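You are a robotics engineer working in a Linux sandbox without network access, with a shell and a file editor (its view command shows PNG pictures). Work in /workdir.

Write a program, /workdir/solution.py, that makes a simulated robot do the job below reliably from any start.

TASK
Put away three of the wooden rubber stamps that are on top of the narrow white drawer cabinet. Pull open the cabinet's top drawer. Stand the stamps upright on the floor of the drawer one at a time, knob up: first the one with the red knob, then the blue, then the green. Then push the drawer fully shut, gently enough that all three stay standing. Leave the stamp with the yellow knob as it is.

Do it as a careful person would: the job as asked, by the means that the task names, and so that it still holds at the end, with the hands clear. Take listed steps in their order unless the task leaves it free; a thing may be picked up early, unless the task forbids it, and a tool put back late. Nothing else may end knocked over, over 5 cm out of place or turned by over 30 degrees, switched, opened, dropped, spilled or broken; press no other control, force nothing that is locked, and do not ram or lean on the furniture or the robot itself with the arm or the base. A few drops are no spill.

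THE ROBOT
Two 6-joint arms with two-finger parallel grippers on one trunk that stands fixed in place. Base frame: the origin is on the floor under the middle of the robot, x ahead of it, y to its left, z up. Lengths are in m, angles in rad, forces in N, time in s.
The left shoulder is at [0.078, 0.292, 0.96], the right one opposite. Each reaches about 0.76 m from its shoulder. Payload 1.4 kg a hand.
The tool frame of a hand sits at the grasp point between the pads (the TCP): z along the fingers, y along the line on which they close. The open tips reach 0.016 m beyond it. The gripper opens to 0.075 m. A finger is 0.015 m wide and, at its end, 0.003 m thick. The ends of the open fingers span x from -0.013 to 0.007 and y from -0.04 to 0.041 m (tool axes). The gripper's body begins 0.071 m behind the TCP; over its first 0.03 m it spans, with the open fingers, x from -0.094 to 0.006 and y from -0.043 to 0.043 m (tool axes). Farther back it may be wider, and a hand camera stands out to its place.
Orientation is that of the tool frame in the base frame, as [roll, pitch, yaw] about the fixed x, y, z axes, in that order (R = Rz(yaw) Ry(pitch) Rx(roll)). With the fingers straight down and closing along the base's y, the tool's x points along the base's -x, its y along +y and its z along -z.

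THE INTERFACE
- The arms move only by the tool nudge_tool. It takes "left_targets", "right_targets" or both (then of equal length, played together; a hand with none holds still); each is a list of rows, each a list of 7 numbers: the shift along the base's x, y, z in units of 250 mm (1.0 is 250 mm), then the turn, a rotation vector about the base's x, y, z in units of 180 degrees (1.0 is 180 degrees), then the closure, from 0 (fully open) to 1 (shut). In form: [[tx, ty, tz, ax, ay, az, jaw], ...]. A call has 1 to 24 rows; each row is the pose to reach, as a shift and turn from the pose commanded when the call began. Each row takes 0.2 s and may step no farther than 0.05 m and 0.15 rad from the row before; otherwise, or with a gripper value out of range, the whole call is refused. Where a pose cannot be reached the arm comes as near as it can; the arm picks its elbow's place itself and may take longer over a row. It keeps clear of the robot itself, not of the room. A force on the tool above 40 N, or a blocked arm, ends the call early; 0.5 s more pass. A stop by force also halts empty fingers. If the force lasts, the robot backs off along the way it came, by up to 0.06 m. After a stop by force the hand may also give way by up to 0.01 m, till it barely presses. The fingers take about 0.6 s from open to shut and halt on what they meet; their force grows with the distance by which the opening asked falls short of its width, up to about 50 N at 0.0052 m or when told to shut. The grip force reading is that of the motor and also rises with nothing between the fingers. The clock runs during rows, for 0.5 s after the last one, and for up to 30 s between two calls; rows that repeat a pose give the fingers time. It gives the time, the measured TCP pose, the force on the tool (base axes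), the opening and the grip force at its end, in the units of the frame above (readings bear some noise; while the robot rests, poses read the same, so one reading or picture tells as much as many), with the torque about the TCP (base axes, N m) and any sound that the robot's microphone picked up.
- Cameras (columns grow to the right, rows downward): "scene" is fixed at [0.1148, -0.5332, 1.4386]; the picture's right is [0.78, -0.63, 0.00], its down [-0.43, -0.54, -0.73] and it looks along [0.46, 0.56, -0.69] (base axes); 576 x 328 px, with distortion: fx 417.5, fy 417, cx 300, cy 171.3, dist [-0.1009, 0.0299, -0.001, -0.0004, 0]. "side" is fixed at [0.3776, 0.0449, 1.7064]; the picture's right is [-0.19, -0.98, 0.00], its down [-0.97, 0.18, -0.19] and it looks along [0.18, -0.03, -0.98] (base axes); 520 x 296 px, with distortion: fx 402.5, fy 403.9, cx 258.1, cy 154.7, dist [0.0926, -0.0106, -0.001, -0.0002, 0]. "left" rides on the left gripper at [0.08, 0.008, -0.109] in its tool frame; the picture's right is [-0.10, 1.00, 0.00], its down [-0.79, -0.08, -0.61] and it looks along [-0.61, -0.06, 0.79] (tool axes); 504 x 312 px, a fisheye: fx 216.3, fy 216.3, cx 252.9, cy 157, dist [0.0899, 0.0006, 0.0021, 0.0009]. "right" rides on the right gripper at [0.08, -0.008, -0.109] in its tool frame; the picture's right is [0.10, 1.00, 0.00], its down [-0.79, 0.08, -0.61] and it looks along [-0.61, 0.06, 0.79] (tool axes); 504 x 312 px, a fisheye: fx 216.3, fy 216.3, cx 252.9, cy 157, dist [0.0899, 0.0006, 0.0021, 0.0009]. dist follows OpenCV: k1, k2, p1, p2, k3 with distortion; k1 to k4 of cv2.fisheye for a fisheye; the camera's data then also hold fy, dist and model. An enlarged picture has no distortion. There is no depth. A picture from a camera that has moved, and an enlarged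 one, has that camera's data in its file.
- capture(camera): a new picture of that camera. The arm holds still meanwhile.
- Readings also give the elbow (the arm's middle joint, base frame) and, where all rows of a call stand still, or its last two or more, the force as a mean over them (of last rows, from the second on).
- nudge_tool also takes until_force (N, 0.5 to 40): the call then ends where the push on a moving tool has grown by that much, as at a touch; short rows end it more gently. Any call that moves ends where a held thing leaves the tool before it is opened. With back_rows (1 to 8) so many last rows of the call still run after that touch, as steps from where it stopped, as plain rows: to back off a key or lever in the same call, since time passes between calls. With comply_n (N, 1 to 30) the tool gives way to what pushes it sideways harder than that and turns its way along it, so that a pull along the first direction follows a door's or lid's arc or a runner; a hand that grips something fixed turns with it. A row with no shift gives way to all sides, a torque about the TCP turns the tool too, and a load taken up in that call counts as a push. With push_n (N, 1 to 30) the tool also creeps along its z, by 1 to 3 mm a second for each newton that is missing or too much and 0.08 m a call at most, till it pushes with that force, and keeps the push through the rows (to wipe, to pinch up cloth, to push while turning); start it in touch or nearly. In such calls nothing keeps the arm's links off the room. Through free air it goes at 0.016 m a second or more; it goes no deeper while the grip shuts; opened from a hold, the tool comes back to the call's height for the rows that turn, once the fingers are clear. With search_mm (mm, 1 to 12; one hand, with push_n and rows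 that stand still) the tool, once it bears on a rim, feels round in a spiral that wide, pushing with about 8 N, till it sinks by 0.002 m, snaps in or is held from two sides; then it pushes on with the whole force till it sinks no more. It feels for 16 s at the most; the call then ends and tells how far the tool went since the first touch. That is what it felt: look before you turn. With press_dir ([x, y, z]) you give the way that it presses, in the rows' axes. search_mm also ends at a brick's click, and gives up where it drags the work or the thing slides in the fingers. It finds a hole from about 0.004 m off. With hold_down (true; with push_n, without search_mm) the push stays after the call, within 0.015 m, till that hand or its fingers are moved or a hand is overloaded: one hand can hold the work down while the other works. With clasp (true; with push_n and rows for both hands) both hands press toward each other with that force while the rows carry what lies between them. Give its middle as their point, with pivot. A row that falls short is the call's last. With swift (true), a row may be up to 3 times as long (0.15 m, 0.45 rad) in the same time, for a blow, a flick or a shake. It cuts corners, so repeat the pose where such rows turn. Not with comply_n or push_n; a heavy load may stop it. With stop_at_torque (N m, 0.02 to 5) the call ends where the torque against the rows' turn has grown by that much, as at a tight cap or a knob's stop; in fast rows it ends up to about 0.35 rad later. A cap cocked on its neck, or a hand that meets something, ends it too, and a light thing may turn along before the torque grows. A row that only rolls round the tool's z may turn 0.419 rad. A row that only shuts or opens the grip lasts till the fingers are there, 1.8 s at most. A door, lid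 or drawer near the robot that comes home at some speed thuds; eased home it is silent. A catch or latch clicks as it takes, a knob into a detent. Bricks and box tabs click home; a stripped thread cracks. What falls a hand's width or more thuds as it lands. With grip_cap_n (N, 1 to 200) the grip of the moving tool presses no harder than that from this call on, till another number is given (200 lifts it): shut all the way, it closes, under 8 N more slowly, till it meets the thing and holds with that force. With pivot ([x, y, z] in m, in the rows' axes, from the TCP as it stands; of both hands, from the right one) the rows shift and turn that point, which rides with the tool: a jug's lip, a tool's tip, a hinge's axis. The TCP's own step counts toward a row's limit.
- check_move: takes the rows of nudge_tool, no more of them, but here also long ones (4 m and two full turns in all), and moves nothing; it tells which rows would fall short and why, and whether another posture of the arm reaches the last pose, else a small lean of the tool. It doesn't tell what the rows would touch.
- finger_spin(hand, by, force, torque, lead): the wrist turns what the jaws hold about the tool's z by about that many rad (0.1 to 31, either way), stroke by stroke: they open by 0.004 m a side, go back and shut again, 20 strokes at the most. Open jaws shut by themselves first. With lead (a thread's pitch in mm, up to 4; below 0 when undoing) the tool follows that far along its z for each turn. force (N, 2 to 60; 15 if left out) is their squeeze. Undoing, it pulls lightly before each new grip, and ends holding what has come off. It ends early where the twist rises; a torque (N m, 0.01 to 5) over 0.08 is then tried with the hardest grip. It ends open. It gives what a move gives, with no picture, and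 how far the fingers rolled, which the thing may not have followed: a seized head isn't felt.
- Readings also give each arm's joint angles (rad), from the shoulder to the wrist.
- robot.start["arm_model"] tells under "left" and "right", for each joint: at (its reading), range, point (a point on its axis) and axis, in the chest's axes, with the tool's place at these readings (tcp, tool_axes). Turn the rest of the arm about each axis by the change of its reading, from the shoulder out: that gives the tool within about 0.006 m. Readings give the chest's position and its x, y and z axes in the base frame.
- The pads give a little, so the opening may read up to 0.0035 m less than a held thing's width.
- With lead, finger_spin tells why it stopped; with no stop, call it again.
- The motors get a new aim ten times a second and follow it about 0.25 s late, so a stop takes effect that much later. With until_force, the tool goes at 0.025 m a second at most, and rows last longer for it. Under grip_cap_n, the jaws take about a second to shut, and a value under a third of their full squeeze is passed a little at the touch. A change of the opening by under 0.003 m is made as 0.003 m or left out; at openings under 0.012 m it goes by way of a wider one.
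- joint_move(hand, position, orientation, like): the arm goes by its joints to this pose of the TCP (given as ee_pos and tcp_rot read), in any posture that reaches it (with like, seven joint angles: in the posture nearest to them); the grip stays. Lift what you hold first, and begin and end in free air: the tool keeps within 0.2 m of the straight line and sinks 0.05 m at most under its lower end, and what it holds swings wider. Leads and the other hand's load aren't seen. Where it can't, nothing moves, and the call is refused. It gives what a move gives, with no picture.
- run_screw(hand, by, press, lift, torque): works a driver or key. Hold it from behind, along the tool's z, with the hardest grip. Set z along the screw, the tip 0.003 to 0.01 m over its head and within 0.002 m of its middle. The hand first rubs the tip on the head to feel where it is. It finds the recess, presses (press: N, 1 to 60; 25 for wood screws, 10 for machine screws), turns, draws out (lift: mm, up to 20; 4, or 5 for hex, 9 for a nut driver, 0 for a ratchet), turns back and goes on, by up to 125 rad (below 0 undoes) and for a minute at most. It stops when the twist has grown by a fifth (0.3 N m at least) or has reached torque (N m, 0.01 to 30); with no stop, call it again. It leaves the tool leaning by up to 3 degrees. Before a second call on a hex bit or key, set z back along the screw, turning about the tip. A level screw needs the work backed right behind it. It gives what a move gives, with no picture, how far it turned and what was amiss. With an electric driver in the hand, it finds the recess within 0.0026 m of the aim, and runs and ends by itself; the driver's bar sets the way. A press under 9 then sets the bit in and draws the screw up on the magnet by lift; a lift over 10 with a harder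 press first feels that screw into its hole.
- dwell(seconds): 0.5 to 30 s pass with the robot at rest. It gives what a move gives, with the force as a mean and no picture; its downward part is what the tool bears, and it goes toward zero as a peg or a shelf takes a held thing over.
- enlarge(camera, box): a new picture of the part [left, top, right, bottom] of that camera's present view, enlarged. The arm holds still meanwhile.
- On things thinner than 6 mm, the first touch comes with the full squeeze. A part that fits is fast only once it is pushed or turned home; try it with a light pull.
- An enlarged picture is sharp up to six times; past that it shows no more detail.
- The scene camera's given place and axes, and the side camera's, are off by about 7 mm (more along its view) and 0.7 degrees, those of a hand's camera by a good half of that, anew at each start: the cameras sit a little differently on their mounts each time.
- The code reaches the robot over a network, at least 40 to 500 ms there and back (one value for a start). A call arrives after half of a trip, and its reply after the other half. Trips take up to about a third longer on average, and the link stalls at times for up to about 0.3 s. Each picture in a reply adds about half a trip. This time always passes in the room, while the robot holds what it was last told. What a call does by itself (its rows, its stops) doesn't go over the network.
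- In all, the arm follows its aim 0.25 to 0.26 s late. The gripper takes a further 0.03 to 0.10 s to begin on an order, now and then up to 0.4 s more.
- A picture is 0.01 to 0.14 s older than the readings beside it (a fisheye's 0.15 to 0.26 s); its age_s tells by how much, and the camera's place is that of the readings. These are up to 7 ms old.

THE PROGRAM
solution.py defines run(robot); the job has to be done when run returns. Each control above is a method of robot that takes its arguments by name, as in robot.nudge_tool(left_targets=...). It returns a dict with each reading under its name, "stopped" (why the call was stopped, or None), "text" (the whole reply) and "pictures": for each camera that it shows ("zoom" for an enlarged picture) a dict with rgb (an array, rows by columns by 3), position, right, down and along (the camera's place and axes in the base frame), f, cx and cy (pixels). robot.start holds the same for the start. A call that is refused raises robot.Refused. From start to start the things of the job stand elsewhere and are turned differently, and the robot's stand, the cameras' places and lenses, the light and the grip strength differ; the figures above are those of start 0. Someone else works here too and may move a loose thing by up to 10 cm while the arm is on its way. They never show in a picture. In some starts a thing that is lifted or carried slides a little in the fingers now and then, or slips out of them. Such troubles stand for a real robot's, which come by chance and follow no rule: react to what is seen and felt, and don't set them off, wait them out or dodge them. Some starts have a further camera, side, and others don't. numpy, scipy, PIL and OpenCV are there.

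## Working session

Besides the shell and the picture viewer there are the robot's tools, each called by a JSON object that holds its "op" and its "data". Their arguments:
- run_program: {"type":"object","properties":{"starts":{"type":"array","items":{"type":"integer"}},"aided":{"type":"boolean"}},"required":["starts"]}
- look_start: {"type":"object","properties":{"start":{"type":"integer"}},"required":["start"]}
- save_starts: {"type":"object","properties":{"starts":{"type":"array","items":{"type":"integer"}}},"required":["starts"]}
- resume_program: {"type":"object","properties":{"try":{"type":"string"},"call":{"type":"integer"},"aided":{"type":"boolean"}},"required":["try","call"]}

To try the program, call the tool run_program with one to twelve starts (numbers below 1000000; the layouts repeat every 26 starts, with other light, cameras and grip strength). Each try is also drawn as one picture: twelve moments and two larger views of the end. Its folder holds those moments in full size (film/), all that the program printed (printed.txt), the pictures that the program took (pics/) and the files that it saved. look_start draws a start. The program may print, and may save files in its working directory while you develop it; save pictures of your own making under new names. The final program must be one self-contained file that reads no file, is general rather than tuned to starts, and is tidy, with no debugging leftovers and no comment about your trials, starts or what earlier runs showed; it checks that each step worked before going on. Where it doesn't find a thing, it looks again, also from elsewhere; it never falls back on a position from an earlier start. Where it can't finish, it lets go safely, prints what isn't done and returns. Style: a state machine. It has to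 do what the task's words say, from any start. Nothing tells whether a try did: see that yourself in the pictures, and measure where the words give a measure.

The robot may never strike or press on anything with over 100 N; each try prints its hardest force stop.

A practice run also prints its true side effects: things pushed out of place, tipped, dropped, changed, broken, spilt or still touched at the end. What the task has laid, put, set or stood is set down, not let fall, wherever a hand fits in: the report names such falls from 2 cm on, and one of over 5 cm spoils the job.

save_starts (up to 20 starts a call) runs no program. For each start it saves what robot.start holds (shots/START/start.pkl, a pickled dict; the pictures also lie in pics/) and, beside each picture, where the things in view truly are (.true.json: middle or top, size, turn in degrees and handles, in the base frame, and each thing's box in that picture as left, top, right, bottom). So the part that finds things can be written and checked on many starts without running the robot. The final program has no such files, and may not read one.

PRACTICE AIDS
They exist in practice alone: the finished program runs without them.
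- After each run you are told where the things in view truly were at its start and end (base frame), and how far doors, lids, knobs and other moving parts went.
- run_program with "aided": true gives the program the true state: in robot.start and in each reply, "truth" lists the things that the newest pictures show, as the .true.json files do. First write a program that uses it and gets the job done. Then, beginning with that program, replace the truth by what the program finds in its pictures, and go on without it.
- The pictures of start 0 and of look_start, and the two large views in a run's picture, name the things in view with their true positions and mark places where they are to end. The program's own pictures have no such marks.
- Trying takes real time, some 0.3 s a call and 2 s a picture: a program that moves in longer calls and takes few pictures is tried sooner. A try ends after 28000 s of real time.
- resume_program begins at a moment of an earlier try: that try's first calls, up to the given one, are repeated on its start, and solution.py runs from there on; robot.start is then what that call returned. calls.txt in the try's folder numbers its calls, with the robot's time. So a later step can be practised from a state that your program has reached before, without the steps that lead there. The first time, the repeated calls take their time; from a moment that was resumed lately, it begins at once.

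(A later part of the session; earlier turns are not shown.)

```bash
cd /workdir; cat src/h_job.py
```

```text
# ---------------------------------------------------------------- the job

# Poses of the base frame, high over the furniture: a place, a heading and a tilt in degrees.
LOOKOUTS = [("right", (0.42, -0.05, 0.90), 10, 20), ("left", (0.42, 0.05, 0.90), -10, 20),
            ("right", (0.38, -0.15, 0.96), 0, 20), ("left", (0.40, 0.12, 0.97), 0, 25)]
PARKING = {"left": ((0.33, 0.33, 0.95), 0, 10), "right": ((0.33, -0.33, 0.95), 0, 10)}
TOP_FRONT, TOP_BACK = np.array([0.06, 0.0, 0.03]), np.array([0.18, 0.0, 0.03])
DRAWER_BACK, DRAWER_FRONT = np.array([-0.07, 0.0, -0.075]), np.array([-0.16, 0.0, -0.075])
KNOB_FORCE, CATCH_FORCE, HAUL_FORCE = 18, 50, 14
LIFT, HOVER = 0.017, 0.013


class Stuck(Exception):
    """The job cannot go on."""


class Job:
    """A state machine: each state is a method that acts, checks the outcome and returns the next state."""

    def __init__(self, robot):
        self.rig = Rig(robot)
        self.belief = self.rig.belief
        self.hand, self.parked = None, set()
        self.stamps, self.stowed = {}, []
        self.unseen = set(ORDER)
        self.haul = None
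        self.bar_offset = np.zeros(3)
        self.held = None
        self.goal = None
        self.visits = Counter()

    @property
    def colour(self):
        """The stamp whose turn it is, or None."""
        return next((colour for colour in ORDER if colour not in self.stowed), None)

    @property
    def others(self):
        return [stamp for colour, stamp in self.stamps.items() if colour != self.colour]

    def run(self):
        state = self.find_cabinet
        try:
            while state is not None:
                self.visits[state.__name__, self.colour] += 1
                if self.visits[state.__name__, self.colour] > 12:
                    raise Stuck(f"the step '{state.__name__.replace('_', ' ')}' keeps failing")
                state = state()
        except (Stuck, self.rig.robot.Refused) as reason:
            self.give_up(reason)

    # Moves and looks that the states share.

    def space(self, opening=None):
        opening = self.rig.opening(self.hand) if opening is None else opening
        stamps = list(self.stamps.values()) if self.held is None else self.others
        return Space(self.belief, self.hand, opening, stamps, self.held)

    def travel(self, goal, margin=0.03, stride=0.033):
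        corners = self.space().route(self.rig.pose(self.hand), goal, margin)
        return corners is not None and all(self.rig.move(self.hand, corner, stride) for corner in corners)

    def hover(self, hand, place, heading, tilt):
        goal = pose(aim(np.radians(heading), np.radians(tilt)), place)
        if not self.rig.follow(hand, straight(self.rig.reading(hand), goal, 0.035)):
            raise Stuck("the arm met something")

    def park(self, hand):
        if hand == self.hand:
            aloft = pose(aim(-0.3 * SIDE[hand], 0.4), [-0.14, 0.06 * SIDE[hand], 0.26])
            if self.rig.pose(hand)[2, 3] < 0.2 and not any(self.travel(aloft) for _ in range(3)):
                raise Stuck("there is no free way for the hand")
            self.hand = None
        if hand not in self.parked:
            self.hover(hand, *PARKING[hand])
            self.parked.add(hand)

    def use(self, hand):
        self.park(HANDS[1 - HANDS.index(hand)])
        self.parked.discard(hand)
        self.hand = hand

    def note_stamps(self, paints):
        """Bring the stamps' places up to date from a picture, and give the colours that showed well."""
        seen = set()
        for colour in COLOURS if self.rig.cabinet_seen else ():
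            stamp = resting_stamp(paints.blobs(colour), self.belief.slide, may_lie=colour in ORDER)
            if stamp is None or stamp.sigma > 0.006:
                continue
            if stamp.match > 0.8 or colour not in ORDER or stamp.same_as(self.stamps.get(colour)):
                self.stamps[colour] = stamp
                seen.add(colour)
        self.unseen -= seen
        self.stowed = [colour for colour in self.stowed if self.stamps[colour].put_away]
        return seen

    def survey(self, target, variant=0):
        """Look at a place from above, and give the colours of the stamps that showed."""
        vantage = choose_vantage(self.space(FULL_OPENING), self.rig.mounts[self.hand], target, variant)
        if vantage is None or not self.travel(vantage):
            return set()
        self.rig.set_opening(self.hand, FULL_OPENING)
        return self.note_stamps(self.rig.look(self.hand))

    def search(self, colour):
        """Look for a stamp where it was last, then all over the top and the drawer."""
        last = [self.stamps[colour].middle] if colour in self.stamps else []
        for variant in range(3):
            for place in last + [TOP_FRONT, DRAWER_BACK, TOP_BACK, DRAWER_FRONT]:
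                if colour in self.survey(place, variant):
                    return self.stamps[colour]
        raise Stuck(f"the {colour} stamp was not found")

    def haul_to(self, slide, stride, **options):
        """Move the held handle towards that slide."""
        count = int(abs(slide - self.belief.slide) / stride) + 1
        frames = self.haul.poses(np.linspace(self.belief.slide, slide, count + 1)[1:])
        return self.hauled(self.rig.play(self.hand, shifted(frames, self.bar_offset), loaded=True, **options))

    def tug(self, shift, **options):
        """Lead the hand that holds the handle on by a short way, whether the drawer follows or not."""
        start = self.rig.commanded(self.hand)
        rows = straight(start, shifted(start, self.belief.cabinet()[:3, :3] @ shift), 0.0025)
        return self.hauled(self.rig.send(self.hand, rows, loaded=True, **options))

    def hauled(self, done):
        self.belief.assume(Belief.SLIDE, BAR[0] + self.bar_offset[0] - self.rig.pose(self.hand)[0, 3], 0.01)
        return done and self.holds_bar()

    def holds_bar(self):
        return 0.006 < self.rig.opening(self.hand) < 0.017

    def holds_knob(self):
        return 0.013 < self.rig.opening(self.hand) < 0.025

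    # The states that find the things and work the drawer.

    def find_cabinet(self):
        for hand in HANDS:
            self.rig.picture(hand)
        for hand, *view in LOOKOUTS:
            self.use(hand)
            self.hover(hand, *view)
            if self.rig.search_cabinet(hand):
                return self.find_stamps
            self.hand = None
        raise Stuck("the cabinet was not found")

    def find_stamps(self):
        for variant in range(3):
            self.survey(TOP_FRONT, variant)
            if not self.unseen:
                break
        self.haul = choose_haul(self.belief, list(self.stamps.values()))
        if self.haul is None:
            raise Stuck("the drawer's handle is out of reach")
        return self.take_handle

    def take_handle(self):
        rig, hand = self.rig, self.haul.hand

        def on_bar():
            return self.haul.poses(self.belief.slide)

        self.use(hand)
        rig.set_opening(hand, BAR_OPENING)
        if not self.travel(off_bar(on_bar(), 0.07)):
            return self.take_handle
        rig.look(hand)
        if not rig.move(hand, off_bar(on_bar(), 0.032), 0.015):
            return self.release_handle
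        rig.look(hand)
        if not all(rig.move(hand, off_bar(on_bar(), gap), 0.007, within=0.004) for gap in (0.026, 0.0)):
            return self.release_handle
        rig.grip(hand, HAUL_FORCE if self.belief.slide > CATCH_REACH else CATCH_FORCE)
        if not self.holds_bar():
            return self.release_handle
        self.bar_offset = (rig.pose(hand) - on_bar())[:3, 3] * [1, 0, 0]
        return self.pull_drawer if self.colour else self.push_drawer

    def pull_drawer(self):
        """Pull harder and harder until the catch lets go, then draw the drawer out in a light grip."""
        for _ in range(12):
            if self.belief.slide > CATCH_REACH or not self.tug([-0.011, 0, -0.002]):
                break
        if self.belief.slide > CATCH_REACH and self.holds_bar():
            self.rig.relax(self.hand)
            if self.haul_to(self.haul.width - 0.025, 0.014, grip_cap_n=HAUL_FORCE):
                self.haul_to(self.haul.width, 0.008)
        return self.release_handle

    def push_drawer(self):
        """Ease the drawer in, and press it home in a firm grip that keeps the catch from snapping."""
        if self.belief.slide < CATCH_REACH + 0.01 or self.haul_to(CATCH_REACH + 0.005, 0.01):
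            blocked_steps, patience = 0, 1 + self.visits["push_drawer", None] * 2
            for _ in range(16):
                before = self.belief.slide
                step = 0.008 if before > 0.012 else 0.004
                if not self.tug([step, 0, 0], grip_cap_n=CATCH_FORCE):
                    break
                blocked_steps = blocked_steps + 1 if before - self.belief.slide < step / 3 else 0
                if blocked_steps == patience or self.rig.heard("click"):
                    break
        return self.release_handle

    def release_handle(self):
        rig, hand = self.rig, self.hand
        rig.relax(hand)
        rig.set_opening(hand, BAR_OPENING)
        rig.play(hand, np.array([off_bar(rig.pose(hand), gap) for gap in np.linspace(0.01, 0.07, 7)]))
        return self.gauge_drawer

    def gauge_drawer(self):
        """See how far out the drawer truly is."""
        self.belief.assume(Belief.SLIDE, max(self.belief.slide, SHUT_GAP), 0.012)
        self.rig.look(self.hand)
        for variant in range(3):
            if not self.rig.cabinet_seen:
                self.belief.assume(Belief.SLIDE, self.belief.slide, 0.03)
                self.survey(BAR - [self.belief.slide - 0.06, 0, 0], variant)
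        if not self.rig.cabinet_seen:
            raise Stuck("the drawer cannot be made out")
        if self.belief.slide < SHUT_GAP:
            self.belief.assume(Belief.SLIDE, 0.0, 1e-4)
        if self.colour is None:
            return self.finish if self.belief.slide == 0 else self.take_handle
        return self.locate if self.belief.slide > self.haul.width - 0.025 else self.take_handle

    # The states that put one stamp away.

    def locate(self):
        colour = self.colour
        last = self.stamps.get(colour)
        if last is not None and not last.put_away:
            choice = choose_pick(self.belief, colour, last, self.others, self.hand)
            self.use(choice[0] if choice else self.hand)
        stamp = self.search(colour)
        if self.colour != colour:
            return self.locate
        if not stamp.put_away:
            return self.approach
        self.stowed.append(colour)
        return self.locate if self.colour else self.check_stamps

    def approach(self):
        rig, colour = self.rig, self.colour
        stamp = self.stamps[colour]
        choice = choose_pick(self.belief, colour, stamp, self.others, self.hand)
        if choice is None:
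            raise Stuck(f"the {colour} stamp cannot be reached")
        hand, grasp = choice
        if hand != self.hand:
            return self.locate
        rig.set_opening(hand, PICK_OPENING)
        if not self.travel(backed(grasp, 0.06, 0.5), margin=0.025):
            return self.locate
        before, paints = dict(self.stamps), rig.look(hand)
        self.note_stamps(paints)
        undisturbed = all(self.stamps[other].same_as(before[other]) for other in before)
        if not undisturbed or knob_near(paints.blobs(colour), stamp, 0.003) is None:
            return self.locate
        if rig.move(hand, backed(grasp, 0.025, 0.5), 0.012, within=0.005) and rig.move(hand, grasp, 0.008):
            seen = knob_near(rig.look(hand).blobs(colour), stamp, 0.003)
            if seen is not None:
                self.stamps[colour] = replace(stamp, head=seen.head)
                self.goal = shifted(grasp, seen.head - stamp.head)
                return self.grasp
        rig.move(hand, backed(grasp, 0.06, 0.5), 0.015)
        return self.locate

    def grasp(self):
        rig, hand, stamp = self.rig, self.hand, self.stamps[self.colour]
        for _ in range(3):
            miss = apply(inverse(rig.pose(hand)), stamp.head) - apply(inverse(self.goal), stamp.head)
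            if abs(miss[1]) < 0.002 and np.linalg.norm(miss) < 0.004:
                break
            rig.move(hand, self.goal, 0.008)
        rig.grip(hand, KNOB_FORCE)
        if not self.holds_knob():
            return self.back_off
        here = rig.pose(hand)
        self.held = Stamp(apply(inverse(here), stamp.head) * [1, 0, 1], stamp.axis @ here[:3, :3])
        rig.move(hand, shifted(here, LIFT * UP), 0.008, within=0.006)
        return self.carry if self.holds_knob() else self.back_off

    def carry(self):
        space = Space(self.belief, self.hand, RELEASE_OPENING, self.others)
        self.goal = choose_place(space, self.colour, self.held)
        if self.goal is None:
            raise Stuck(f"there is no place for the {self.colour} stamp")
        arrived = self.travel(shifted(self.goal, 2 * HOVER * UP), margin=0.013, stride=0.016)
        if not self.holds_knob():
            return self.back_off
        return self.set_down if arrived else self.carry

    def set_down(self):
        rig, hand = self.rig, self.hand
        rig.look(hand)
        if self.holds_knob() and rig.move(hand, shifted(self.goal, HOVER * UP), 0.006, within=0.004):
            rig.move(hand, shifted(self.goal, -0.003 * UP), 0.003)
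            if rig.pose(hand)[2, 3] > self.goal[2, 3]:
                rig.move(hand, shifted(rig.pose(hand), -0.004 * UP), 0.002)
        return self.back_off

    def back_off(self):
        """Open the fingers and draw them clear of the knob."""
        rig, hand = self.rig, self.hand
        if self.held is not None:
            self.stamps[self.colour] = standing_under(apply(rig.pose(hand), self.held.head))
        self.held, self.unseen = None, set(ORDER)
        rig.set_opening(hand, RELEASE_OPENING)
        rig.move(hand, shifted(rig.pose(hand), 0.035 * UP), 0.01)
        return self.locate

    def check_stamps(self):
        """Before the drawer is shut, see each stamp stand in it once more."""
        for colour in ORDER:
            if colour in self.unseen:
                self.search(colour)
        return self.locate if self.colour else self.take_handle

    # The ends.

    def finish(self):
        for hand in sorted(HANDS, key=lambda hand: hand != self.hand):
            self.park(hand)
        print("The red, blue and green stamps stand in the top drawer, and it is shut.")

    def give_up(self, reason):
        print(f"Stopped: {reason}.")


def run(robot):
    Job(robot).run()
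```

```bash
cd /workdir; cat src/e_plan.py src/f_choose.py
```

```text
# ---------------------------------------------------------------- room to move

# The work table beside the cabinet, the things on it, and the walls.
FURNISHINGS = [((-0.5, 0.185, -0.62), (0.6, 1.0, 0.125)), ((-0.13, 0.205, 0.1), (0.6, 1.0, 0.16)),
               ((0.03, 0.215, 0.1), (0.6, 1.0, 0.26)), ((DEPTH, -1.0, -0.62), (1.0, 1.0, 1.0))]
# The robot's own stand, in the base frame.
STAND = [((-0.3, -0.45, 0.78), (0.168, 0.45, 0.87)), ((-0.3, -0.1, 0.0), (0.08, 0.1, 0.8))]
FINGER_SECTIONS = np.array([
    [0.015, -0.008, 0.003], [0.006, -0.015, 0.005], [-0.005, -0.024, 0.007], [-0.017, -0.035, 0.010],
    [-0.031, -0.051, 0.016], [-0.047, -0.069, 0.022], [-0.065, -0.090, 0.028]])
HAND_BALLS = np.array(
    [[x, y, z, 0.012] for x in (-0.004, -0.044, -0.084) for y in (-0.04, -0.014, 0.014, 0.04)
     for z in (-0.08, -0.1)]
    + [[-0.044, 0, z, 0.04] for z in (-0.125, -0.165)]
    + [[x, 0, -0.12, 0.01] for x in (0.02, 0.04, 0.06)])
CAMERA_RADIUS = 0.018
# Balls along the forearm and the wrist, as blends of the elbow's and the two wrist joints' places.
LINK_MIX = np.array([[0.75, 0.25, 0], [0.5, 0.5, 0], [0.25, 0.75, 0], [0, 1, 0], [0, 0.5, 0.5]])
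LINK_RADIUS = 0.04


def hand_balls(hand, opening):
    """The gripper and its camera as balls (x, y, z, radius) in the tool frame."""
    finger = [point for z, back, thick in FINGER_SECTIONS
              for point in ([0.006, 0, z], [0.006, thick, z], [back / 2, thick / 2, z], [back, 0.002, z])]
    fingers = np.vstack([finger_points(finger, side, opening) for side in (-1, 1)])
    camera = [0.085, 0.008 * SIDE[hand], -0.115, CAMERA_RADIUS]
    return np.vstack([np.c_[fingers, np.zeros(len(fingers))], HAND_BALLS, camera])


def stamp_balls(stamp):
    block = rings([(0.0, BLOCK_RADIUS), (BLOCK_HEIGHT, BLOCK_RADIUS)], stamp.head, stamp.axis)
    return np.vstack([np.c_[block, np.zeros(len(block))], [*stamp.head, HEAD_RADIUS]])


def box_distance(points, boxes):
    nearest = np.full(points.shape[:-1], np.inf)
    for low, high in boxes:
        beyond = np.maximum(np.subtract(low, points), points - high)
        distance = np.linalg.norm(np.maximum(beyond, 0), axis=-1) + np.minimum(beyond.max(axis=-1), 0)
        nearest = np.minimum(nearest, distance)
    return nearest


def stamp_distance(points, stamp):
    offset = points - stamp.foot
    along = offset @ stamp.axis
    across = np.sqrt(np.maximum(np.sum(offset ** 2, axis=-1) - along ** 2, 0))
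    parts = ((BLOCK_RADIUS, BLOCK_HEIGHT), (HEAD_RADIUS, HEAD_HEIGHT + HEAD_RADIUS))
    return np.minimum(*[np.hypot(np.maximum(across - radius, 0),
                                 np.maximum(np.maximum(along - top, -along), 0))
                        for radius, top in parts])


def aim(heading, tilt):
    """The fingers lean forward by `tilt` from straight down, and close on a level line."""
    return about(2, heading) @ about(1, -tilt) @ np.diag([-1.0, 1, -1])


def bar_aim(hand, pitch, lean):
    """The fingers straddle the handle's bar, pitched about it and leaning from the arm's side."""
    side = SIDE[hand]
    across = np.array([[0, side, 0], [side, 0, 0], [0, 0, -1.0]])
    return about(1, -pitch) @ about(0, -side * lean) @ across


def backed(frames, distance, rise=0.0):
    """The poses drawn back along the fingers, and more steeply with `rise`."""
    return shifted(frames, distance * unit(rise * UP - frames[..., :3, 2]))


def off_bar(frames, distance):
    """The poses drawn back from the handle's bar: along the fingers until they are clear, then upward."""
    along = min(distance, 0.028)
    return shifted(frames, (distance - along) * UP - along * unit(frames[..., :3, 2] * [1, 0, 1]))


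class Space:
    """How freely one hand, open by so much and with a stamp in it or none, can take up poses."""

    def __init__(self, belief, hand, opening, stamps, held=None, slide=None):
        self.belief, self.hand, self.stamps = belief, hand, stamps
        self.arm = belief.arms[hand]
        self.balls = hand_balls(hand, opening)
        if held is not None:
            self.balls = np.vstack([self.balls, stamp_balls(held)])
        self.boxes = cabinet_boxes(belief.slide if slide is None else slide) + FURNISHINGS

    def postures(self, frames):
        """The joint angles for these poses, as they truly are and as they read, and the reach to spare."""
        joints, spare = self.belief.posture(self.hand, frames)
        return np.stack([joints, joints - self.belief.mean[Belief.JOINTS[self.hand]]]), spare

    def ease(self, frames):
        """From 0 (out of reach, or below) to 1, how comfortably the arm takes up each pose."""
        joints, spare = self.postures(frames)
        bend = joints[..., 2].min(axis=0) - FOREARM_BEND
        leeway = self.arm.leeway(joints).min(axis=0)
        reach = np.where(spare > 0, (bend - 0.15) / 0.55, spare * 10 - 0.3)
        return np.minimum(np.minimum(reach, (leeway - 0.04) / 0.25), 1)

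    def clearance(self, frames):
        """For each pose, the least distance from the hand or the arm to anything else."""
        joints = self.postures(frames)[0]
        links = LINK_MIX @ self.arm.skeleton(joints)
        bulky = self.balls[self.balls[:, 3] > 0.011]
        to_stand = np.minimum(
            box_distance(links, STAND).min(axis=-1) - LINK_RADIUS,
            np.min(box_distance(apply(self.arm.forward(joints), bulky[:, :3]), STAND) - bulky[:, 3], axis=-1))
        points = np.concatenate([apply(frames, self.balls[:, :3]),
                                 apply(inverse(self.belief.cabinet()), links[0])], axis=-2)
        distance = box_distance(points, self.boxes)
        for stamp in self.stamps:
            distance = np.minimum(distance, stamp_distance(points, stamp))
        radii = np.r_[self.balls[:, 3], [LINK_RADIUS] * len(LINK_MIX)]
        return np.minimum(np.min(distance - radii, axis=-1), to_stand.min(axis=0))

    def merit(self, paths, roomy):
        """Up to 1 for each path (a row of poses) that is in easy reach and `roomy` clear; below 0 if unfit."""
        ease = self.ease(paths).min(axis=-1)
        room = np.full(ease.shape, -1.0)
        if np.any(ease > 0):
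            room[ease > 0] = np.minimum((self.clearance(paths[ease > 0]).min(axis=-1) - 0.002) / roomy, 1)
        worse = np.minimum(ease, room)
        return np.where(worse > 0, (2 * worse + ease + room) / 4, worse)

    def route(self, start, goal, margin):
        """The corners of a way from `start` to `goal` that keeps `margin` clear where it can, or None."""
        ends = self.clearance(np.array([start, goal]))
        best, least = None, np.inf
        for corners in self.ways(start, goal):
            legs = zip([start] + corners, corners)
            frames = np.vstack([straight(first, last, 0.012) for first, last in legs])
            places = frames[:, :3, 3]
            length = np.sum(np.linalg.norm(np.diff(np.vstack([start[:3, 3], places]), axis=0), axis=1))
            if length > least or self.ease(frames).min() < min(-0.05, self.ease(start) - 0.05):
                continue
            wanted = np.minimum(margin, np.minimum(
                ends[0] + 0.2 * np.linalg.norm(places - start[:3, 3], axis=1),
                ends[1] + 0.2 * np.linalg.norm(places - goal[:3, 3], axis=1)))
            clearance = self.clearance(frames)
            cost = length + 0.01 * len(corners) + 40 * max(np.max(wanted - clearance), 0)
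            if cost < least and clearance.min() > min(0.002, ends.min() - 0.002):
                best, least = corners, cost
        return best

    @staticmethod
    def ways(start, goal):
        yield [goal]
        for back, rise, aside in product((0, 0.04), (0, 0.02, 0.05, 0.09, 0.15, 0.22), (0, -0.04, 0.04)):
            first, last = backed(start, back), goal
            level = max(first[2, 3], last[2, 3]) + rise
            over_first, over_last = (shifted(end, (level - end[2, 3]) * UP) for end in (first, last))
            halfway = stepped(over_first, step_between(over_first, over_last) / 2)
            corners = [start, first, over_first, *([shifted(halfway, [0, aside, 0])] if aside else []),
                       over_last, goal]
            yield [corner for before, corner in zip(corners, corners[1:])
                   if np.abs(corner - before).max() > 1e-6]


# ---------------------------------------------------------------- choosing poses

PICK_OPENING, RELEASE_OPENING, BAR_OPENING = 0.046, 0.038, 0.036
LANES = {"red": 0.06, "blue": 0.0, "green": -0.06}
HEADINGS = np.radians(np.arange(-60, 61, 7.5))


def holding_at(rotations, heads, grip):
    return pose(rotations, heads - rotations @ grip)


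def choose_vantage(space, mount, target, variant):
    """A pose from which the target shows clear of the fingers; each variant looks from elsewhere."""
    heading, steepness, reach = combinations(HEADINGS[::2], np.radians([35, 45, 55, 65]),
                                             [0.27, 0.31, 0.35])
    sight = aim(heading, np.pi / 2 - steepness)[:, :, 2]
    frames = holding_at(aim(heading, np.radians(70) - steepness), target - reach[:, None] * sight,
                        mount[:3, 3])
    liked_heading, liked_steepness = np.radians([(15, 48), (40, 62), (-10, 40)][variant % 3])
    merit = space.merit(frames[:, None], 0.04)
    score = (merit - np.abs(heading + SIDE[space.hand] * liked_heading)
             - 1.5 * np.abs(steepness - liked_steepness) - 4 * reach)
    return frames[np.argmax(np.where(merit > 0.3, score, -np.inf))] if merit.max() > 0.3 else None


@dataclass
class Haul:
    """How a hand works the drawer: leaning from its side, and turning about the bar on the way."""
    hand: str
    lean: float
    pitches: list
    width: float

    def poses(self, slides):
        pitches = np.interp(slides, [CATCH_REACH, self.width], self.pitches)
        return pose(bar_aim(self.hand, pitches, self.lean), BAR - np.multiply.outer(slides, [1, 0, 0]))


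def choose_haul(belief, stamps):
    """The way to work the drawer that opens it widest while the arm stays at ease, or None."""
    best, most = None, -np.inf
    leans = np.radians([15, 22, 29, 36])
    for hand, width in product(HANDS, np.arange(0.2, 0.271, 0.01)):
        ends = []
        for slide, pitches in ((0.0, np.arange(25, 56, 5)), (width, np.arange(-12, 36, 3))):
            lean, pitch = np.meshgrid(leans, np.radians(pitches), indexing="ij")
            frames = pose(bar_aim(hand, pitch, lean), BAR - [slide, 0, 0])
            paths = np.stack([frames, off_bar(frames, 0.03), off_bar(frames, 0.06)], axis=2)
            merit = Space(belief, hand, BAR_OPENING, stamps, slide=slide).merit(paths, 0.012)
            liked = np.where(merit > 0, merit - 0.3 * np.abs(pitch - np.radians(30)), -np.inf)
            ends.append((liked.max(axis=1), np.radians(pitches)[liked.argmax(axis=1)]))
        score = np.minimum(ends[0][0], 0.7) + np.minimum(ends[1][0], 0.5) + 8 * width - 0.3 * SIDE[hand]
        score -= 0.2 * np.abs(leans - np.radians(27))
        index = np.argmax(score)
        if score[index] > most:
            best, most = Haul(hand, leans[index], [end[1][index] for end in ends], width), score[index]
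    return best


@dataclass
class Manner:
    """A family of poses for taking a stamp by its knob and standing it up."""
    grip: np.ndarray
    headings: np.ndarray
    tilts: np.ndarray
    greatest_lean: float
    spot_count: int

    def lean_cost(self, level_tilts):
        lean = np.abs(np.subtract.outer(level_tilts, self.tilts))
        return np.where(lean < self.greatest_lean, 4 * lean, np.inf)


# The usual manner, and the fingertips' for a stamp that has toppled or is hard to reach.
MANNERS = (Manner(np.array([-0.005, 0, 0.001]), HEADINGS, np.radians(np.arange(15, 79, 3)), 0.16, 10),
           Manner(np.array([-0.001, 0, 0.008]), np.radians(np.arange(-135, 136, 15)),
                  np.radians(np.arange(-54, 79, 6)), 0.38, 40))


def level_tilt(axes):
    """The tilt of the hand at which a stamp with this axis in the tool frame stands upright."""
    return np.arctan2(-axes[..., 0], -axes[..., 2])


def free_spots(space, colour):
    """Places for a stamp's foot, the best first: in the drawer or, as a stopover, on the top."""
    x, y = combinations([-0.046, -0.06, -0.08, -0.11, -0.14, -0.17], np.linspace(-0.06, 0.06, 5))
    top_x, top_y = combinations([0.04], np.linspace(-0.09, 0.09, 7))
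    feet = np.vstack([np.c_[x, y, np.full(len(x), TRAY_FLOOR)], np.c_[top_x, top_y, np.zeros(len(top_x))]])
    liking = np.r_[2 * x - 15 * np.abs(y - LANES[colour]), 3 * SIDE[space.hand] * top_y - 2.5]
    room = box_distance(feet + HEAD_HEIGHT * UP, space.boxes)
    for stamp in space.stamps:
        room = np.minimum(room, stamp_distance(feet + 0.01 * UP, stamp))
    room = np.minimum((room - BLOCK_RADIUS - 0.002) / 0.012, 1)
    liking = np.where(room > 0, liking + 0.4 * room, -np.inf)
    order = np.argsort(-liking)
    return feet[order], liking[order]


def choose_places(space, colour, manner, held=None):
    """For each of the manner's tilts, the best pose that stands the stamp on a spot, and its score."""
    feet, liking = free_spots(space, colour)
    tilt, spot, heading = combinations(manner.tilts, np.arange(len(feet))[:manner.spot_count], manner.headings)
    rotations = aim(heading, tilt)
    heads = feet[spot] + HEAD_HEIGHT * (UP if held is None else UP + rotations @ held.axis * [1, 1, 0])
    frames = holding_at(rotations, heads, manner.grip if held is None else held.head)
    merit = space.merit(np.stack([frames, shifted(frames, 0.04 * UP)], axis=1), 0.014)
    score = np.where(merit > 0, merit + liking[spot] - 0.1 * np.abs(heading), -np.inf)
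    score = score.reshape(len(manner.tilts), -1)
    best = np.arange(len(score)) * score.shape[1] + score.argmax(axis=1)
    return frames[best], score.max(axis=1)


def choose_pick(belief, colour, stamp, others, hand_in_use):
    """The hand and the pose to take a stamp with, such that it can then be stood up; or None."""
    for manner in MANNERS:
        best, most = None, -np.inf
        tilt, heading = combinations(manner.tilts, manner.headings)
        frames = holding_at(aim(heading, tilt), stamp.head, manner.grip)
        axes = stamp.axis @ frames[:, :3, :3]
        paths = np.stack([frames if stamp.upright else shifted(frames, 0.008 * UP),
                          backed(frames, 0.03, 0.5), backed(frames, 0.06, 0.5)], axis=1)
        for hand in HANDS:
            merit = Space(belief, hand, PICK_OPENING, others).merit(paths, 0.016)
            fit = (merit > 0) & (np.abs(axes[:, 1]) < 0.3) & (stamp.upright or manner is MANNERS[-1])
            if not fit.any():
                continue
            placing = choose_places(Space(belief, hand, RELEASE_OPENING, others), colour, manner)[1]
            onward = np.max(placing - manner.lean_cost(level_tilt(axes)), axis=1)
            awkward = (0.3 * np.abs(tilt - np.radians(38)) + 0.15 * np.abs(heading + 0.3 * SIDE[hand])
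                       + 2 * np.abs(axes[:, 1]))
            score = np.where(fit, 1.5 * merit + onward - awkward + 0.2 * (hand == hand_in_use), -np.inf)
            if score.max() > most:
                best, most = (hand, frames[np.argmax(score)]), score.max()
        if best is not None:
            return best
    return None


def choose_place(space, colour, held):
    """The pose to stand the held stamp up with, or None."""
    for manner in MANNERS:
        near = replace(manner, tilts=level_tilt(held.axis) + manner.greatest_lean * np.linspace(-0.99, 0.99, 7))
        frames, score = choose_places(space, colour, near, held)
        score = score - near.lean_cost(level_tilt(held.axis))
        if np.isfinite(score.max()):
            return frames[np.argmax(score)]
    return None
```

```bash
cd /workdir; cat src/g_rig.py dev.py
```

```text
# ---------------------------------------------------------------- driving the robot

VIEW_BOX = [120, 0, 386, 266]
ROWS_PER_CALL, LONGEST_ROW = 24, 0.046
ROW_UNITS = np.array([0.25] * 3 + [np.pi] * 3)
# How far friction lets each joint lag behind its command, to either side.
BACKLASH = np.radians([0.15, 0.8, 0.35, 0.3, 0.3, 0.25])


class Rig:
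    """The robot's hands and their cameras, addressed by true poses in the cabinet's frame."""

    def __init__(self, robot):
        self.robot, self.readings = robot, robot.start
        self.arms = {hand: Arm(robot.start["arm_model"][hand], robot.start["chest position"])
                     for hand in HANDS}
        self.belief = Belief(self.arms, {hand: self.reading(hand) for hand in HANDS})
        self.lag = {hand: np.zeros(6) for hand in HANDS}
        self.closure = dict.fromkeys(HANDS, 0.0)
        self.mounts, self.mount_support = {}, dict.fromkeys(HANDS, 0.0)
        for hand in HANDS:
            data = robot.start["pictures"][hand]
            axes = Rotation.from_matrix(np.transpose([data["right"], data["down"], data["along"]]))
            self.mounts[hand] = inverse(self.reading(hand)) @ pose(axes.as_matrix(), data["position"])
        self.given_mounts = dict(self.mounts)
        self.cabinet_seen = False

    def reading(self, hand):
        rotation = Rotation.from_euler("xyz", self.readings[hand + "_tcp_rot"])
        return pose(rotation.as_matrix(), self.readings[hand + "_ee_pos"])

    def joints(self, hand):
        return self.arms[hand].solve(self.reading(hand))[0]

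    def commanded(self, hand):
        return self.arms[hand].forward(self.joints(hand) + self.lag[hand])

    def pose(self, hand):
        return self.belief.true_pose(hand, self.reading(hand))

    def opening(self, hand):
        return self.readings[hand + "_gripper_width"]

    def heard(self, sound):
        return sound in str(self.readings.get("heard"))

    def nudge(self, hand, aims, loaded=False, **options):
        """Command these poses in one call; False if it was stopped or fell short.

        A `loaded` hand has hold of the drawer, so that it may lag by more than the backlash.
        """
        before, start = self.reading(hand), self.commanded(hand)
        rows = [[*np.round(step_between(start, frame) / ROW_UNITS, 6).tolist(), self.closure[hand]]
                for frame in aims]
        self.readings = self.robot.nudge_tool(**{hand + "_targets": rows}, **options)
        self.belief.moved(hand, step_between(before, self.reading(hand)))
        done = not self.readings["stopped"] and "out of reach" not in self.readings["text"]
        lag = self.arms[hand].solve(aims[-1])[0] - self.joints(hand) if done else np.zeros(6)
        self.lag[hand] = lag if loaded else np.clip(lag, -BACKLASH, BACKLASH)
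        return done

    def send(self, hand, aims, **options):
        legs = zip([self.commanded(hand), *aims], aims)
        rows = np.vstack([straight(first, last, LONGEST_ROW) for first, last in legs])
        return all(self.nudge(hand, part, **options)
                   for part in np.array_split(rows, -(-len(rows) // ROWS_PER_CALL)))

    def follow(self, hand, readings, **options):
        """Pass through these poses of the base frame, leading each joint by its backlash."""
        joints = np.vstack([self.joints(hand), self.arms[hand].solve(readings)[0]])
        lead = np.clip(self.lag[hand], -BACKLASH, BACKLASH)
        load, aims = self.lag[hand] - lead, []
        for before, after in zip(joints, joints[1:]):
            lead = np.clip(lead + 6 * (after - before), -BACKLASH, BACKLASH)
            aims.append(after + lead + load)
        return self.send(hand, self.arms[hand].forward(np.array(aims)), **options)

    def play(self, hand, frames, **options):
        return self.follow(hand, self.belief.reading_for(hand, frames), **options)

    def move(self, hand, goal, stride, within=None):
        """Go straight to a pose, by `stride` in each row; with `within`, try again until that near."""
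        for _ in range(3):
            if not self.play(hand, straight(self.pose(hand), goal, stride)):
                return False
            miss = step_between(self.pose(hand), goal)
            if within is None or np.linalg.norm(miss * [1, 1, 1, 0.05, 0.05, 0.05]) < within:
                break
        return True

    def relax(self, hand):
        """Take back whatever pull or push the hand exerts."""
        self.send(hand, straight(self.commanded(hand), self.reading(hand), 0.01))

    def set_opening(self, hand, opening, **options):
        closure = float(1 - opening / FULL_OPENING)
        if closure != self.closure[hand] or options:
            self.closure[hand] = closure
            self.nudge(hand, [self.commanded(hand)] * 2, **options)

    def grip(self, hand, force):
        self.set_opening(hand, 0.0, grip_cap_n=force)

    def picture(self, hand):
        """A new picture, with the camera's mount gauged on the fingers while it is still unsure."""
        picture = Picture(self.robot.enlarge(camera=hand, box=VIEW_BOX)["pictures"]["zoom"])
        if self.mount_support[hand] < 0.85 and self.closure[hand] == 0:
            fit = fit_mount(picture, self.given_mounts[hand], self.opening(hand))
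            if fit.support > max(self.mount_support[hand], 0.5):
                self.mounts[hand], self.mount_support[hand] = fit.state()[0], fit.support
        picture.hide_gripper(self.mounts[hand], self.opening(hand))
        return picture

    def fit_cabinet(self, hand, picture, ajar):
        return EdgeFit(picture, self.mounts[hand], self.pose(hand), self.belief.slide,
                       self.belief.doubt(hand, self.reading(hand)), cabinet_model(ajar), 0.0005).run()

    def accept(self, hand, fit):
        self.cabinet_seen = fit.count >= 25 and fit.support > 0.42 and fit.surprise() < 40
        if self.cabinet_seen:
            self.belief.observe(hand, self.reading(hand), *fit.state(), fit.cov)
        return self.cabinet_seen

    def look(self, hand):
        """Take a picture, correct the hand's pose by it, and give the paints that it shows."""
        picture = self.picture(hand)
        self.accept(hand, self.fit_cabinet(hand, picture, ajar=self.belief.slide > 0.002))
        return Paints(picture, self.pose(hand) @ self.mounts[hand])

    def search_cabinet(self, hand):
        """Try places for the cabinet all over the floor ahead, and keep the one that fits the picture."""
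        picture = self.picture(hand)

        def attempt(place):
            self.belief.assume(Belief.PLACE, [*place, HEIGHT, 0], [0.02, 0.02, 0.002, 0.05])
            return self.fit_cabinet(hand, picture, ajar=False)

        def worth(fit):
            return fit.support * min(fit.count / 200, 1) - 0.003 * fit.surprise()

        place = max(product(np.arange(0.5, 0.71, 0.05), np.arange(-0.12, 0.19, 0.05)),
                    key=lambda guess: worth(attempt(guess)))
        fit = attempt(place)
        return worth(fit) > 0.62 and self.accept(hand, fit)


# DEV LOGGING
import pickle as _pk, traceback as _tb
_F=None; _L=[]; _N=[0]
def _p(*a):
    _F.write(' '.join(str(x) for x in a)+'\n'); _F.flush()
def _mm(v): return str((np.asarray(v)*1000).round(1).tolist()).replace(',','')
def _wrap(cls,name,after):
    f=getattr(cls,name)
    def g(*a,**k):
        r=f(*a,**k); after(r,*a,**k); return r
    g.__name__=name; setattr(cls,name,g)
_nudge0=Rig.nudge
def _nudge(rig,hand,aims,**k):
    c=rig.commanded(hand); r=_nudge0(rig,hand,aims,**k); steps=[step_between(c,a) for a in aims]
    o=rig.readings; _N[0]+=1
    snd=[x[:150] for x in o['text'].split('\n') if 'out of reach' in x or 'hear' in x.lower()]
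    k.pop('loaded',0); cl=''
    if _J[0].hand==hand and _J[0].stamps: cl='c%.0f'%(1000*Space(rig.belief,hand,rig.opening(hand),_J[0].others).clearance(rig.pose(hand)))
    _p(f"   {_N[0]} t{o['time_s']} {hand[0]} n{len(steps)} d{_mm(steps[-1][:3])} at{_mm(rig.pose(hand)[:3,3])} F{np.round(o[hand+'_wrist_force']).astype(int)} w{o[hand+'_gripper_width']} {cl} {k or ''} {'STOP '+str(o['stopped']) if o['stopped'] else ''}",*snd)
    _L.append(('nudge',dict(o,hand=hand,steps=np.array(steps),opts=k,n=_N[0],pose=rig.pose(hand))))
    return r
Rig.nudge=_nudge
_wrap(Rig,'move',lambda r,rig,hand,goal,*a,**k:_p('      miss',_mm(step_between(goal,rig.pose(hand))[:3]),np.degrees(step_between(goal,rig.pose(hand))[3:]).round(1)))
_J=[None]
def _pic(r,rig,hand):
    _N[0]+=1; _L.append(('pic',dict(n=_N[0],hand=hand,rgb=r.rgb.astype(np.uint8),f=r.f,centre=r.centre,read=rig.readings,mount=rig.mounts[hand],mean=rig.belief.mean.copy(),cov=rig.belief.cov.copy())))
_wrap(Rig,'picture',_pic)
def _acc(r,rig,hand,fit):
    _p(f"   {_N[0]} LOOK {hand[0]} ok={r} sup{fit.support:.2f} n{fit.count} ch{_mm(fit.change[[0,1,2,6]])} {np.degrees(fit.change[3:6]).round(1)} slide{rig.belief.slide:.3f}")
    _L[-1][1]['pose']=rig.pose(hand); _L[-1][1]['trace']=getattr(fit,'trace',None); _L[-1][1]['slide']=rig.belief.slide
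_wrap(Rig,'accept',_acc)
def _st(s): return 'None' if s is None else f"{_mm(s.head)} ax{s.axis.round(2)} m{s.match:.2f} s{s.sigma*1000:.1f}"
_kn=knob_near
def knob_near(b,e,*a,**k):
    r=_kn(b,e,*a,**k); _p('   near',_st(r),'exp',_mm(e.head)); return r
_wrap(Job,'note_stamps',lambda r,job,*a,**k:_p('   seen',*[f'{c[0]}:{_st(job.stamps[c])}' for c in sorted(r)]))
def _state(name):
    f=getattr(Job,name)
    def g(job):
        _p(f'== {name} {job.colour} {job.hand}',job.haul if name=='take_handle' else ''); return f(job)
    g.__name__=name; setattr(Job,name,g)
for _n,_f in list(vars(Job).items()):
    if callable(_f) and _f.__code__.co_argcount==1 and _n not in('run','holds_bar','holds_knob','note_slide') and _n==_f.__name__ and _f.__code__.co_name!='g': _state(_n)
def run(robot):
    global _F
    _F=open('log.txt','w'); _L.clear(); _N[0]=0
    try:
        job=_J[0]=Job(robot); job.run()
    except Exception:
        _p(_tb.format_exc()); print('CRASH',_tb.format_exc()[-400:])
    finally:
        _pk.dump(_L,open('log.pkl','wb'))
```

```bash
cd /workdir; cat src/b_edges.py
```

```text
# ---------------------------------------------------------------- pictures and edges

class Picture:
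    """An enlarged, undistorted picture of a hand camera."""

    def __init__(self, data):
        self.rgb = np.asarray(data["rgb"], np.float32)
        self.f = float(data["f"])
        self.centre = np.array([data["cx"], data["cy"]], float)
        self.size = np.array(self.rgb.shape[1::-1])
        self.log = np.log(cv2.GaussianBlur(self.rgb, (0, 0), 0.7) + 25.0)
        self.hidden = np.zeros(self.rgb.shape[:2], np.uint8)

    def project(self, points):
        return points[..., :2] / np.maximum(points[..., 2:], 1e-3) * self.f + self.centre

    def rays(self, pixels):
        flat = (np.asarray(pixels, float) - self.centre) / self.f
        return unit(np.concatenate([flat, np.ones_like(flat[..., :1])], axis=-1))

    def shows(self, points):
        """Whether these points of the camera's frame are in the picture and not behind the hand."""
        pixels = self.project(points)
        inside = (points[..., 2] > 0.02) & np.all((pixels > 4) & (pixels < self.size - 5), axis=-1)
        at = np.where(inside[..., None], pixels, 0).astype(int)
        return inside & (self.hidden[at[..., 1], at[..., 0]] == 0)

    def hide(self, points):
        hull = cv2.convexHull(np.round(self.project(points)).astype(np.int32))
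        cv2.fillConvexPoly(self.hidden, hull, 1)
        cv2.polylines(self.hidden, [hull], True, 1, 7)

    def hide_gripper(self, mount, opening):
        to_camera = inverse(mount)
        for side in (-1, 1):
            finger = finger_points(FINGER_OUTLINE, side, opening)
            root = finger_points([[0.006, 0.028, -0.07], [-0.09, 0.002, -0.065]], side, opening)
            self.hide(apply(to_camera, finger[1:]))
            self.hide(apply(to_camera, np.vstack([finger[[0, 1, -1]], root])))
        body = [[x, y, z] for x in (0.004, -0.09) for y in (-0.05, 0.05) for z in (-0.064, -0.11)]
        self.hide(apply(to_camera, body))


def finger_points(points, side, opening):
    return np.asarray(points) * [1, side, 1] + [0, side * opening / 2, 0]


def sample(image, pixels):
    flat = np.asarray(pixels, np.float32)
    return cv2.remap(image, flat[..., 0], flat[..., 1], cv2.INTER_LINEAR,
                     borderMode=cv2.BORDER_REPLICATE)


STEP, GROOVE = 0, 1


@dataclass
class Edges:
    """Points on a model's edges: a STEP parts two faces, a GROOVE is a thin dark line."""
    points: np.ndarray
    tangents: np.ndarray
    kinds: np.ndarray
    slides: np.ndarray
    lines: np.ndarray

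    @staticmethod
    def along(lines, spacing):
        parts = []
        for number, (start, end, kind, slides) in enumerate(lines):
            start, end = np.array(start, float), np.array(end, float)
            count = max(2, int(np.linalg.norm(end - start) / spacing))
            points = start + (np.arange(count)[:, None] + 0.5) / count * (end - start)
            parts.append((points, np.tile(unit(end - start), (count, 1)), np.full(count, kind),
                          np.full(count, slides), np.full(count, number)))
        return Edges(*map(np.concatenate, zip(*parts)))

    def subset(self, keep):
        return Edges(self.points[keep], self.tangents[keep], self.kinds[keep], self.slides[keep],
                     self.lines[keep])


def edge_profiles(picture, pixels, normals, kinds, reach):
    """How much each pixel up to `reach` along each normal looks like its edge, from 0 to 1."""
    pad = 7
    offsets = np.arange(-reach - pad, reach + pad + 1.0)
    centres = pixels[:, None] + offsets[:, None] * normals[:, None]
    sideways = (normals[:, ::-1] * [1, -1])[:, None]
    strip = sum(sample(picture.log, centres + k * sideways) for k in (-3, -1.5, 0, 1.5, 3)) / 5

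    def at(image, offset):
        return image[:, pad + offset:image.shape[1] - pad + offset]

    grey = strip.mean(axis=2)
    sharp = np.linalg.norm(at(strip, 1) - at(strip, -1), axis=2)
    broad = np.linalg.norm(at(strip, 3) - at(strip, -3), axis=2)
    step = 0.6 * np.minimum(sharp, 0.1 * sharp + broad)
    groove = np.max([np.minimum(at(grey, w), at(grey, -w)) - at(grey, 0) for w in (2, 4, 6)], axis=0)
    strength = np.maximum(np.where(kinds[:, None] == GROOVE, groove, step), 0)
    warmth = strip[..., 0] - strip[..., 2]
    off_wood = np.clip((0.55 - np.minimum(at(warmth, 4), at(warmth, -4))) / 0.2, 0.2, 1)
    inner = at(centres, 0)
    free = np.all((inner >= 1) & (inner < picture.size - 2), axis=2)
    free &= sample(picture.hidden, inner) == 0
    return strength, np.where(free, off_wood * strength / (strength + 0.035), 0.25)


class EdgeFit:
    """Fits a frame, which carries the camera at `mount`, so that a model's edges meet the picture's.

    The unknowns are the frame's shift, its turn and the drawer's slide.
    """

    def __init__(self, picture, mount, frame, slide, cov, model, slack):
        self.picture, self.mount, self.model, self.slack = picture, mount, model, slack
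        self.frame, self.slide = frame, slide
        self.prior, self.cov = cov, cov
        self.change = np.zeros(7)
        self.support = 0.0
        self.count = 0

    def state(self):
        return stepped(self.frame, self.change), self.slide + self.change[6]

    def surprise(self):
        return self.change @ np.linalg.solve(self.prior, self.change)

    def linearise(self):
        frame, slide = self.state()
        camera = frame @ self.mount
        edges = self.model(camera[:3, 3], slide)
        edges = edges.subset(self.picture.shows(apply(inverse(camera), edges.points)))
        local = apply(inverse(camera), edges.points)
        pixels = self.picture.project(local)
        run = self.picture.project(local + 1e-3 * edges.tangents @ camera[:3, :3]) - pixels
        normals = unit(run)[:, ::-1] * [1, -1]
        scale = self.picture.f / local[:, 2:]
        lean = -np.sum(normals * local[:, :2], axis=1, keepdims=True) / local[:, 2:]
        gain = (scale * np.hstack([normals, lean])) @ camera[:3, :3].T
        jacobian = np.hstack([-gain, np.cross(gain, edges.points - frame[:3, 3]),
                              -gain[:, :1] * edges.slides[:, None]])
        travelled = np.cumsum(np.minimum(np.linalg.norm(np.diff(pixels, axis=0), axis=1), 7))
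        keep = np.flatnonzero(np.diff(np.r_[-1, 0, travelled // 7]) > 0)[:len(pixels)]
        return edges.subset(keep), pixels[keep], normals[keep], jacobian[keep], scale[keep, 0]

    def search(self, rng):
        """Anneal a swarm of guesses over the prior, for a start within a pixel or two."""
        edges, pixels, normals, jacobian, _ = self.linearise()
        if len(pixels) < 12:
            return
        root = np.linalg.cholesky(self.prior)
        gain = jacobian @ root
        typical = np.sqrt(np.mean(np.sum(gain ** 2, axis=1)))
        reach = int(np.clip(3.5 * typical, 8, 110))
        _, likeness = edge_profiles(self.picture, pixels, normals, edges.kinds, reach)
        likeness = likeness.astype(np.float32)
        here = np.linalg.solve(root, self.change)
        swarm = rng.standard_normal((12000, 7)) * 1.2 - here
        swarm[0] = 0
        rows = np.arange(len(pixels))
        curvature = gain.T @ gain / len(pixels)
        for blur in np.geomspace(max(typical / 4, 1.5), 1.0, 9):
            wide = cv2.dilate(likeness, np.ones((1, 2 * int(blur * 0.7) + 1)))
            wide = cv2.GaussianBlur(wide, (0, 1), blur * 0.7)
            columns = np.clip(np.rint(swarm @ gain.T).astype(int) + reach, 0, 2 * reach)
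            score = wide[rows, columns].sum(axis=1) - 0.5 * np.sum((swarm + here) ** 2, axis=1)
            best = swarm[np.argsort(-score)[:120]]
            jitter = np.linalg.cholesky(np.linalg.inv(curvature / (0.35 * blur) ** 2 + 6 * np.eye(7)))
            swarm = np.vstack([best, np.repeat(best, 30, axis=0)
                               + rng.standard_normal((30 * len(best), 7)) @ jitter.T])
        self.change += root @ best[0]

    def refine(self):
        for reach in (5, 4, 3, 3):
            edges, pixels, normals, jacobian, scale = self.linearise()
            self.count = len(pixels)
            if self.count < 12:
                self.support = 0.0
                return
            strength, likeness = edge_profiles(self.picture, pixels, normals, edges.kinds, reach)
            rows = np.arange(self.count)
            nearness = np.exp(-0.5 * (np.arange(-reach, reach + 1) / reach) ** 2)
            peak = np.argmax(strength * nearness, axis=1)
            inner = np.clip(peak, 1, 2 * reach - 1)
            before, top, after = (strength[rows, inner + k] for k in (-1, 0, 1))
            offset = inner - reach + np.clip(
                0.5 * (before - after) / np.minimum(before - 2 * top + after, -1e-6), -1, 1)
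            trust = np.clip((likeness[rows, inner] - 0.25) / 0.3, 0, 1) * (peak == inner)
            share = np.minimum(1, 3 / np.bincount(edges.lines)[edges.lines])
            sigma = np.hypot(0.5, self.slack * scale * np.where(edges.kinds == GROOVE, 1.5, 1))
            step = np.zeros(7)
            for _ in range(6):
                miss = (offset - jacobian @ step) / sigma
                weight = trust * share / sigma ** 2 / (1 + (miss / 1.5) ** 2) ** 2
                information = jacobian.T @ (jacobian * weight[:, None]) + np.linalg.inv(self.prior)
                step = np.linalg.solve(information, jacobian.T @ (weight * offset)
                                       - np.linalg.solve(self.prior, self.change))
            self.change += step
            self.cov = np.linalg.inv(information)
            self.support = float(np.mean(trust * (np.abs(miss) < 2)))
            self.trace = pixels, trust * (np.abs(miss) < 2)

    def run(self):
        rng = np.random.default_rng(0)
        self.search(rng)
        self.search(rng)
        self.refine()
        return self


def blocked(eye, points, boxes):
    """Whether any of the boxes (low corner, high corner) stands between the eye and each point."""
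    rays = points - eye
    rays = np.where(np.abs(rays) < 1e-9, 1e-9, rays)
    hit = np.zeros(len(points), bool)
    for low, high in boxes:
        first, last = (np.add(low, 2e-4) - eye) / rays, (np.subtract(high, 2e-4) - eye) / rays
        enter = np.minimum(first, last).max(axis=1)
        hit |= (enter < np.maximum(first, last).min(axis=1)) & (enter < 1) & (enter > 0)
    return hit


def cabinet_boxes(slide):
    """The solid parts of the cabinet, with the top drawer pulled out by `slide`."""
    inner, outer = HALF_WIDTH - BOARD, TRAY_HALF_WIDTH + TRAY_WALL
    boxes = [((0, -HALF_WIDTH, -BOARD), (DEPTH, HALF_WIDTH, 0)),
             ((0, inner, -HEIGHT), (DEPTH, HALF_WIDTH, 0)),
             ((0, -HALF_WIDTH, -HEIGHT), (DEPTH, -inner, 0)),
             ((0, -HALF_WIDTH, -HEIGHT), (DEPTH, HALF_WIDTH, FRONT_BOTTOM)),
             ((-slide, -FRONT_HALF_WIDTH, FRONT_BOTTOM), (FRONT_THICK - slide, FRONT_HALF_WIDTH, FRONT_TOP)),
             ((-slide, TRAY_HALF_WIDTH, TRAY_FLOOR), (TRAY_END - slide, outer, TRAY_RIM)),
             ((-slide, -outer, TRAY_FLOOR), (TRAY_END - slide, -TRAY_HALF_WIDTH, TRAY_RIM)),
             ((-slide, -outer, TRAY_FLOOR - 0.008), (TRAY_END - slide, outer, TRAY_FLOOR))]
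    return boxes


def cabinet_lines(ajar):
    inner, gap = HALF_WIDTH - BOARD, HALF_WIDTH - BOARD - 0.001
    lines = [((0, -HALF_WIDTH, 0), (0, HALF_WIDTH, 0), STEP, 0),
             ((DEPTH, -HALF_WIDTH, 0), (DEPTH, HALF_WIDTH, 0), STEP, 0)]
    for side in (-1, 1):
        outer = side * HALF_WIDTH
        lines += [((0, outer, 0), (DEPTH, outer, 0), STEP, 0),
                  ((0, side * inner, 0), (DEPTH, side * inner, 0), GROOVE, 0),
                  ((0, outer, 0), (0, outer, -0.55), STEP, 0),
                  ((0, side * gap, FRONT_BOTTOM if ajar else FRONT_TOP), (0, side * gap, -0.5), GROOVE, 0)]
    for level in range(2 if ajar else 1, 4):
        z = -BOARD - level * DRAWER_PITCH
        lines.append(((0, -gap, z), (0, gap, z), GROOVE, 0))
    if not ajar:
        return lines + [((0, -gap, -BOARD), (0, gap, -BOARD), GROOVE, 0)]
    half = FRONT_HALF_WIDTH
    lines += [((0, -inner, -BOARD), (0, inner, -BOARD), STEP, 0),
              ((0, -half, FRONT_TOP), (0, half, FRONT_TOP), STEP, 1),
              ((0, -half, FRONT_BOTTOM), (0, half, FRONT_BOTTOM), STEP, 1),
              ((FRONT_THICK, -half, FRONT_TOP), (FRONT_THICK, half, FRONT_TOP), STEP, 1)]
    for side in (-1, 1):
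        rim, foot = side * (TRAY_HALF_WIDTH + TRAY_WALL), side * TRAY_HALF_WIDTH
        lines += [((0, side * inner, -BOARD), (0, side * inner, FRONT_BOTTOM), STEP, 0),
                  ((0, side * half, FRONT_TOP), (0, side * half, FRONT_BOTTOM), STEP, 1),
                  ((0, side * half, FRONT_TOP), (FRONT_THICK, side * half, FRONT_TOP), STEP, 1),
                  ((FRONT_THICK, rim, TRAY_RIM), (0.28, rim, TRAY_RIM), STEP, 1),
                  ((FRONT_THICK, foot, TRAY_FLOOR), (TRAY_END, foot, TRAY_FLOOR), STEP, 1)]
    return lines


def cabinet_model(ajar):
    edges = Edges.along(cabinet_lines(ajar), 0.004)

    def visible(eye, slide):
        slide = slide if ajar else 0.0
        moved = edges.subset(slice(None))
        moved.points = edges.points - np.outer(edges.slides, [slide, 0, 0])
        return moved.subset(~blocked(eye, moved.points, cabinet_boxes(slide)))
    return visible


def with_slide(cov, sigma):
    full = np.zeros((7, 7))
    full[:6, :6], full[6, 6] = cov, sigma ** 2
    return full


def fit_mount(picture, mount, opening):
    """Where the camera truly sits on the hand, from the outline of the fingers."""
    lines = []
    for side in (-1, 1):
        corners = finger_points(FINGER_OUTLINE, side, opening)
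        lines += [(start, end, STEP, 0) for start, end in zip(corners, corners[1:])]
    edges = Edges.along(lines, 0.001)
    return EdgeFit(picture, np.eye(4), mount, 0.0, with_slide(spread(0.004, 0.4), 1e-4),
                   lambda eye, slide: edges, 0.0001).run()
```

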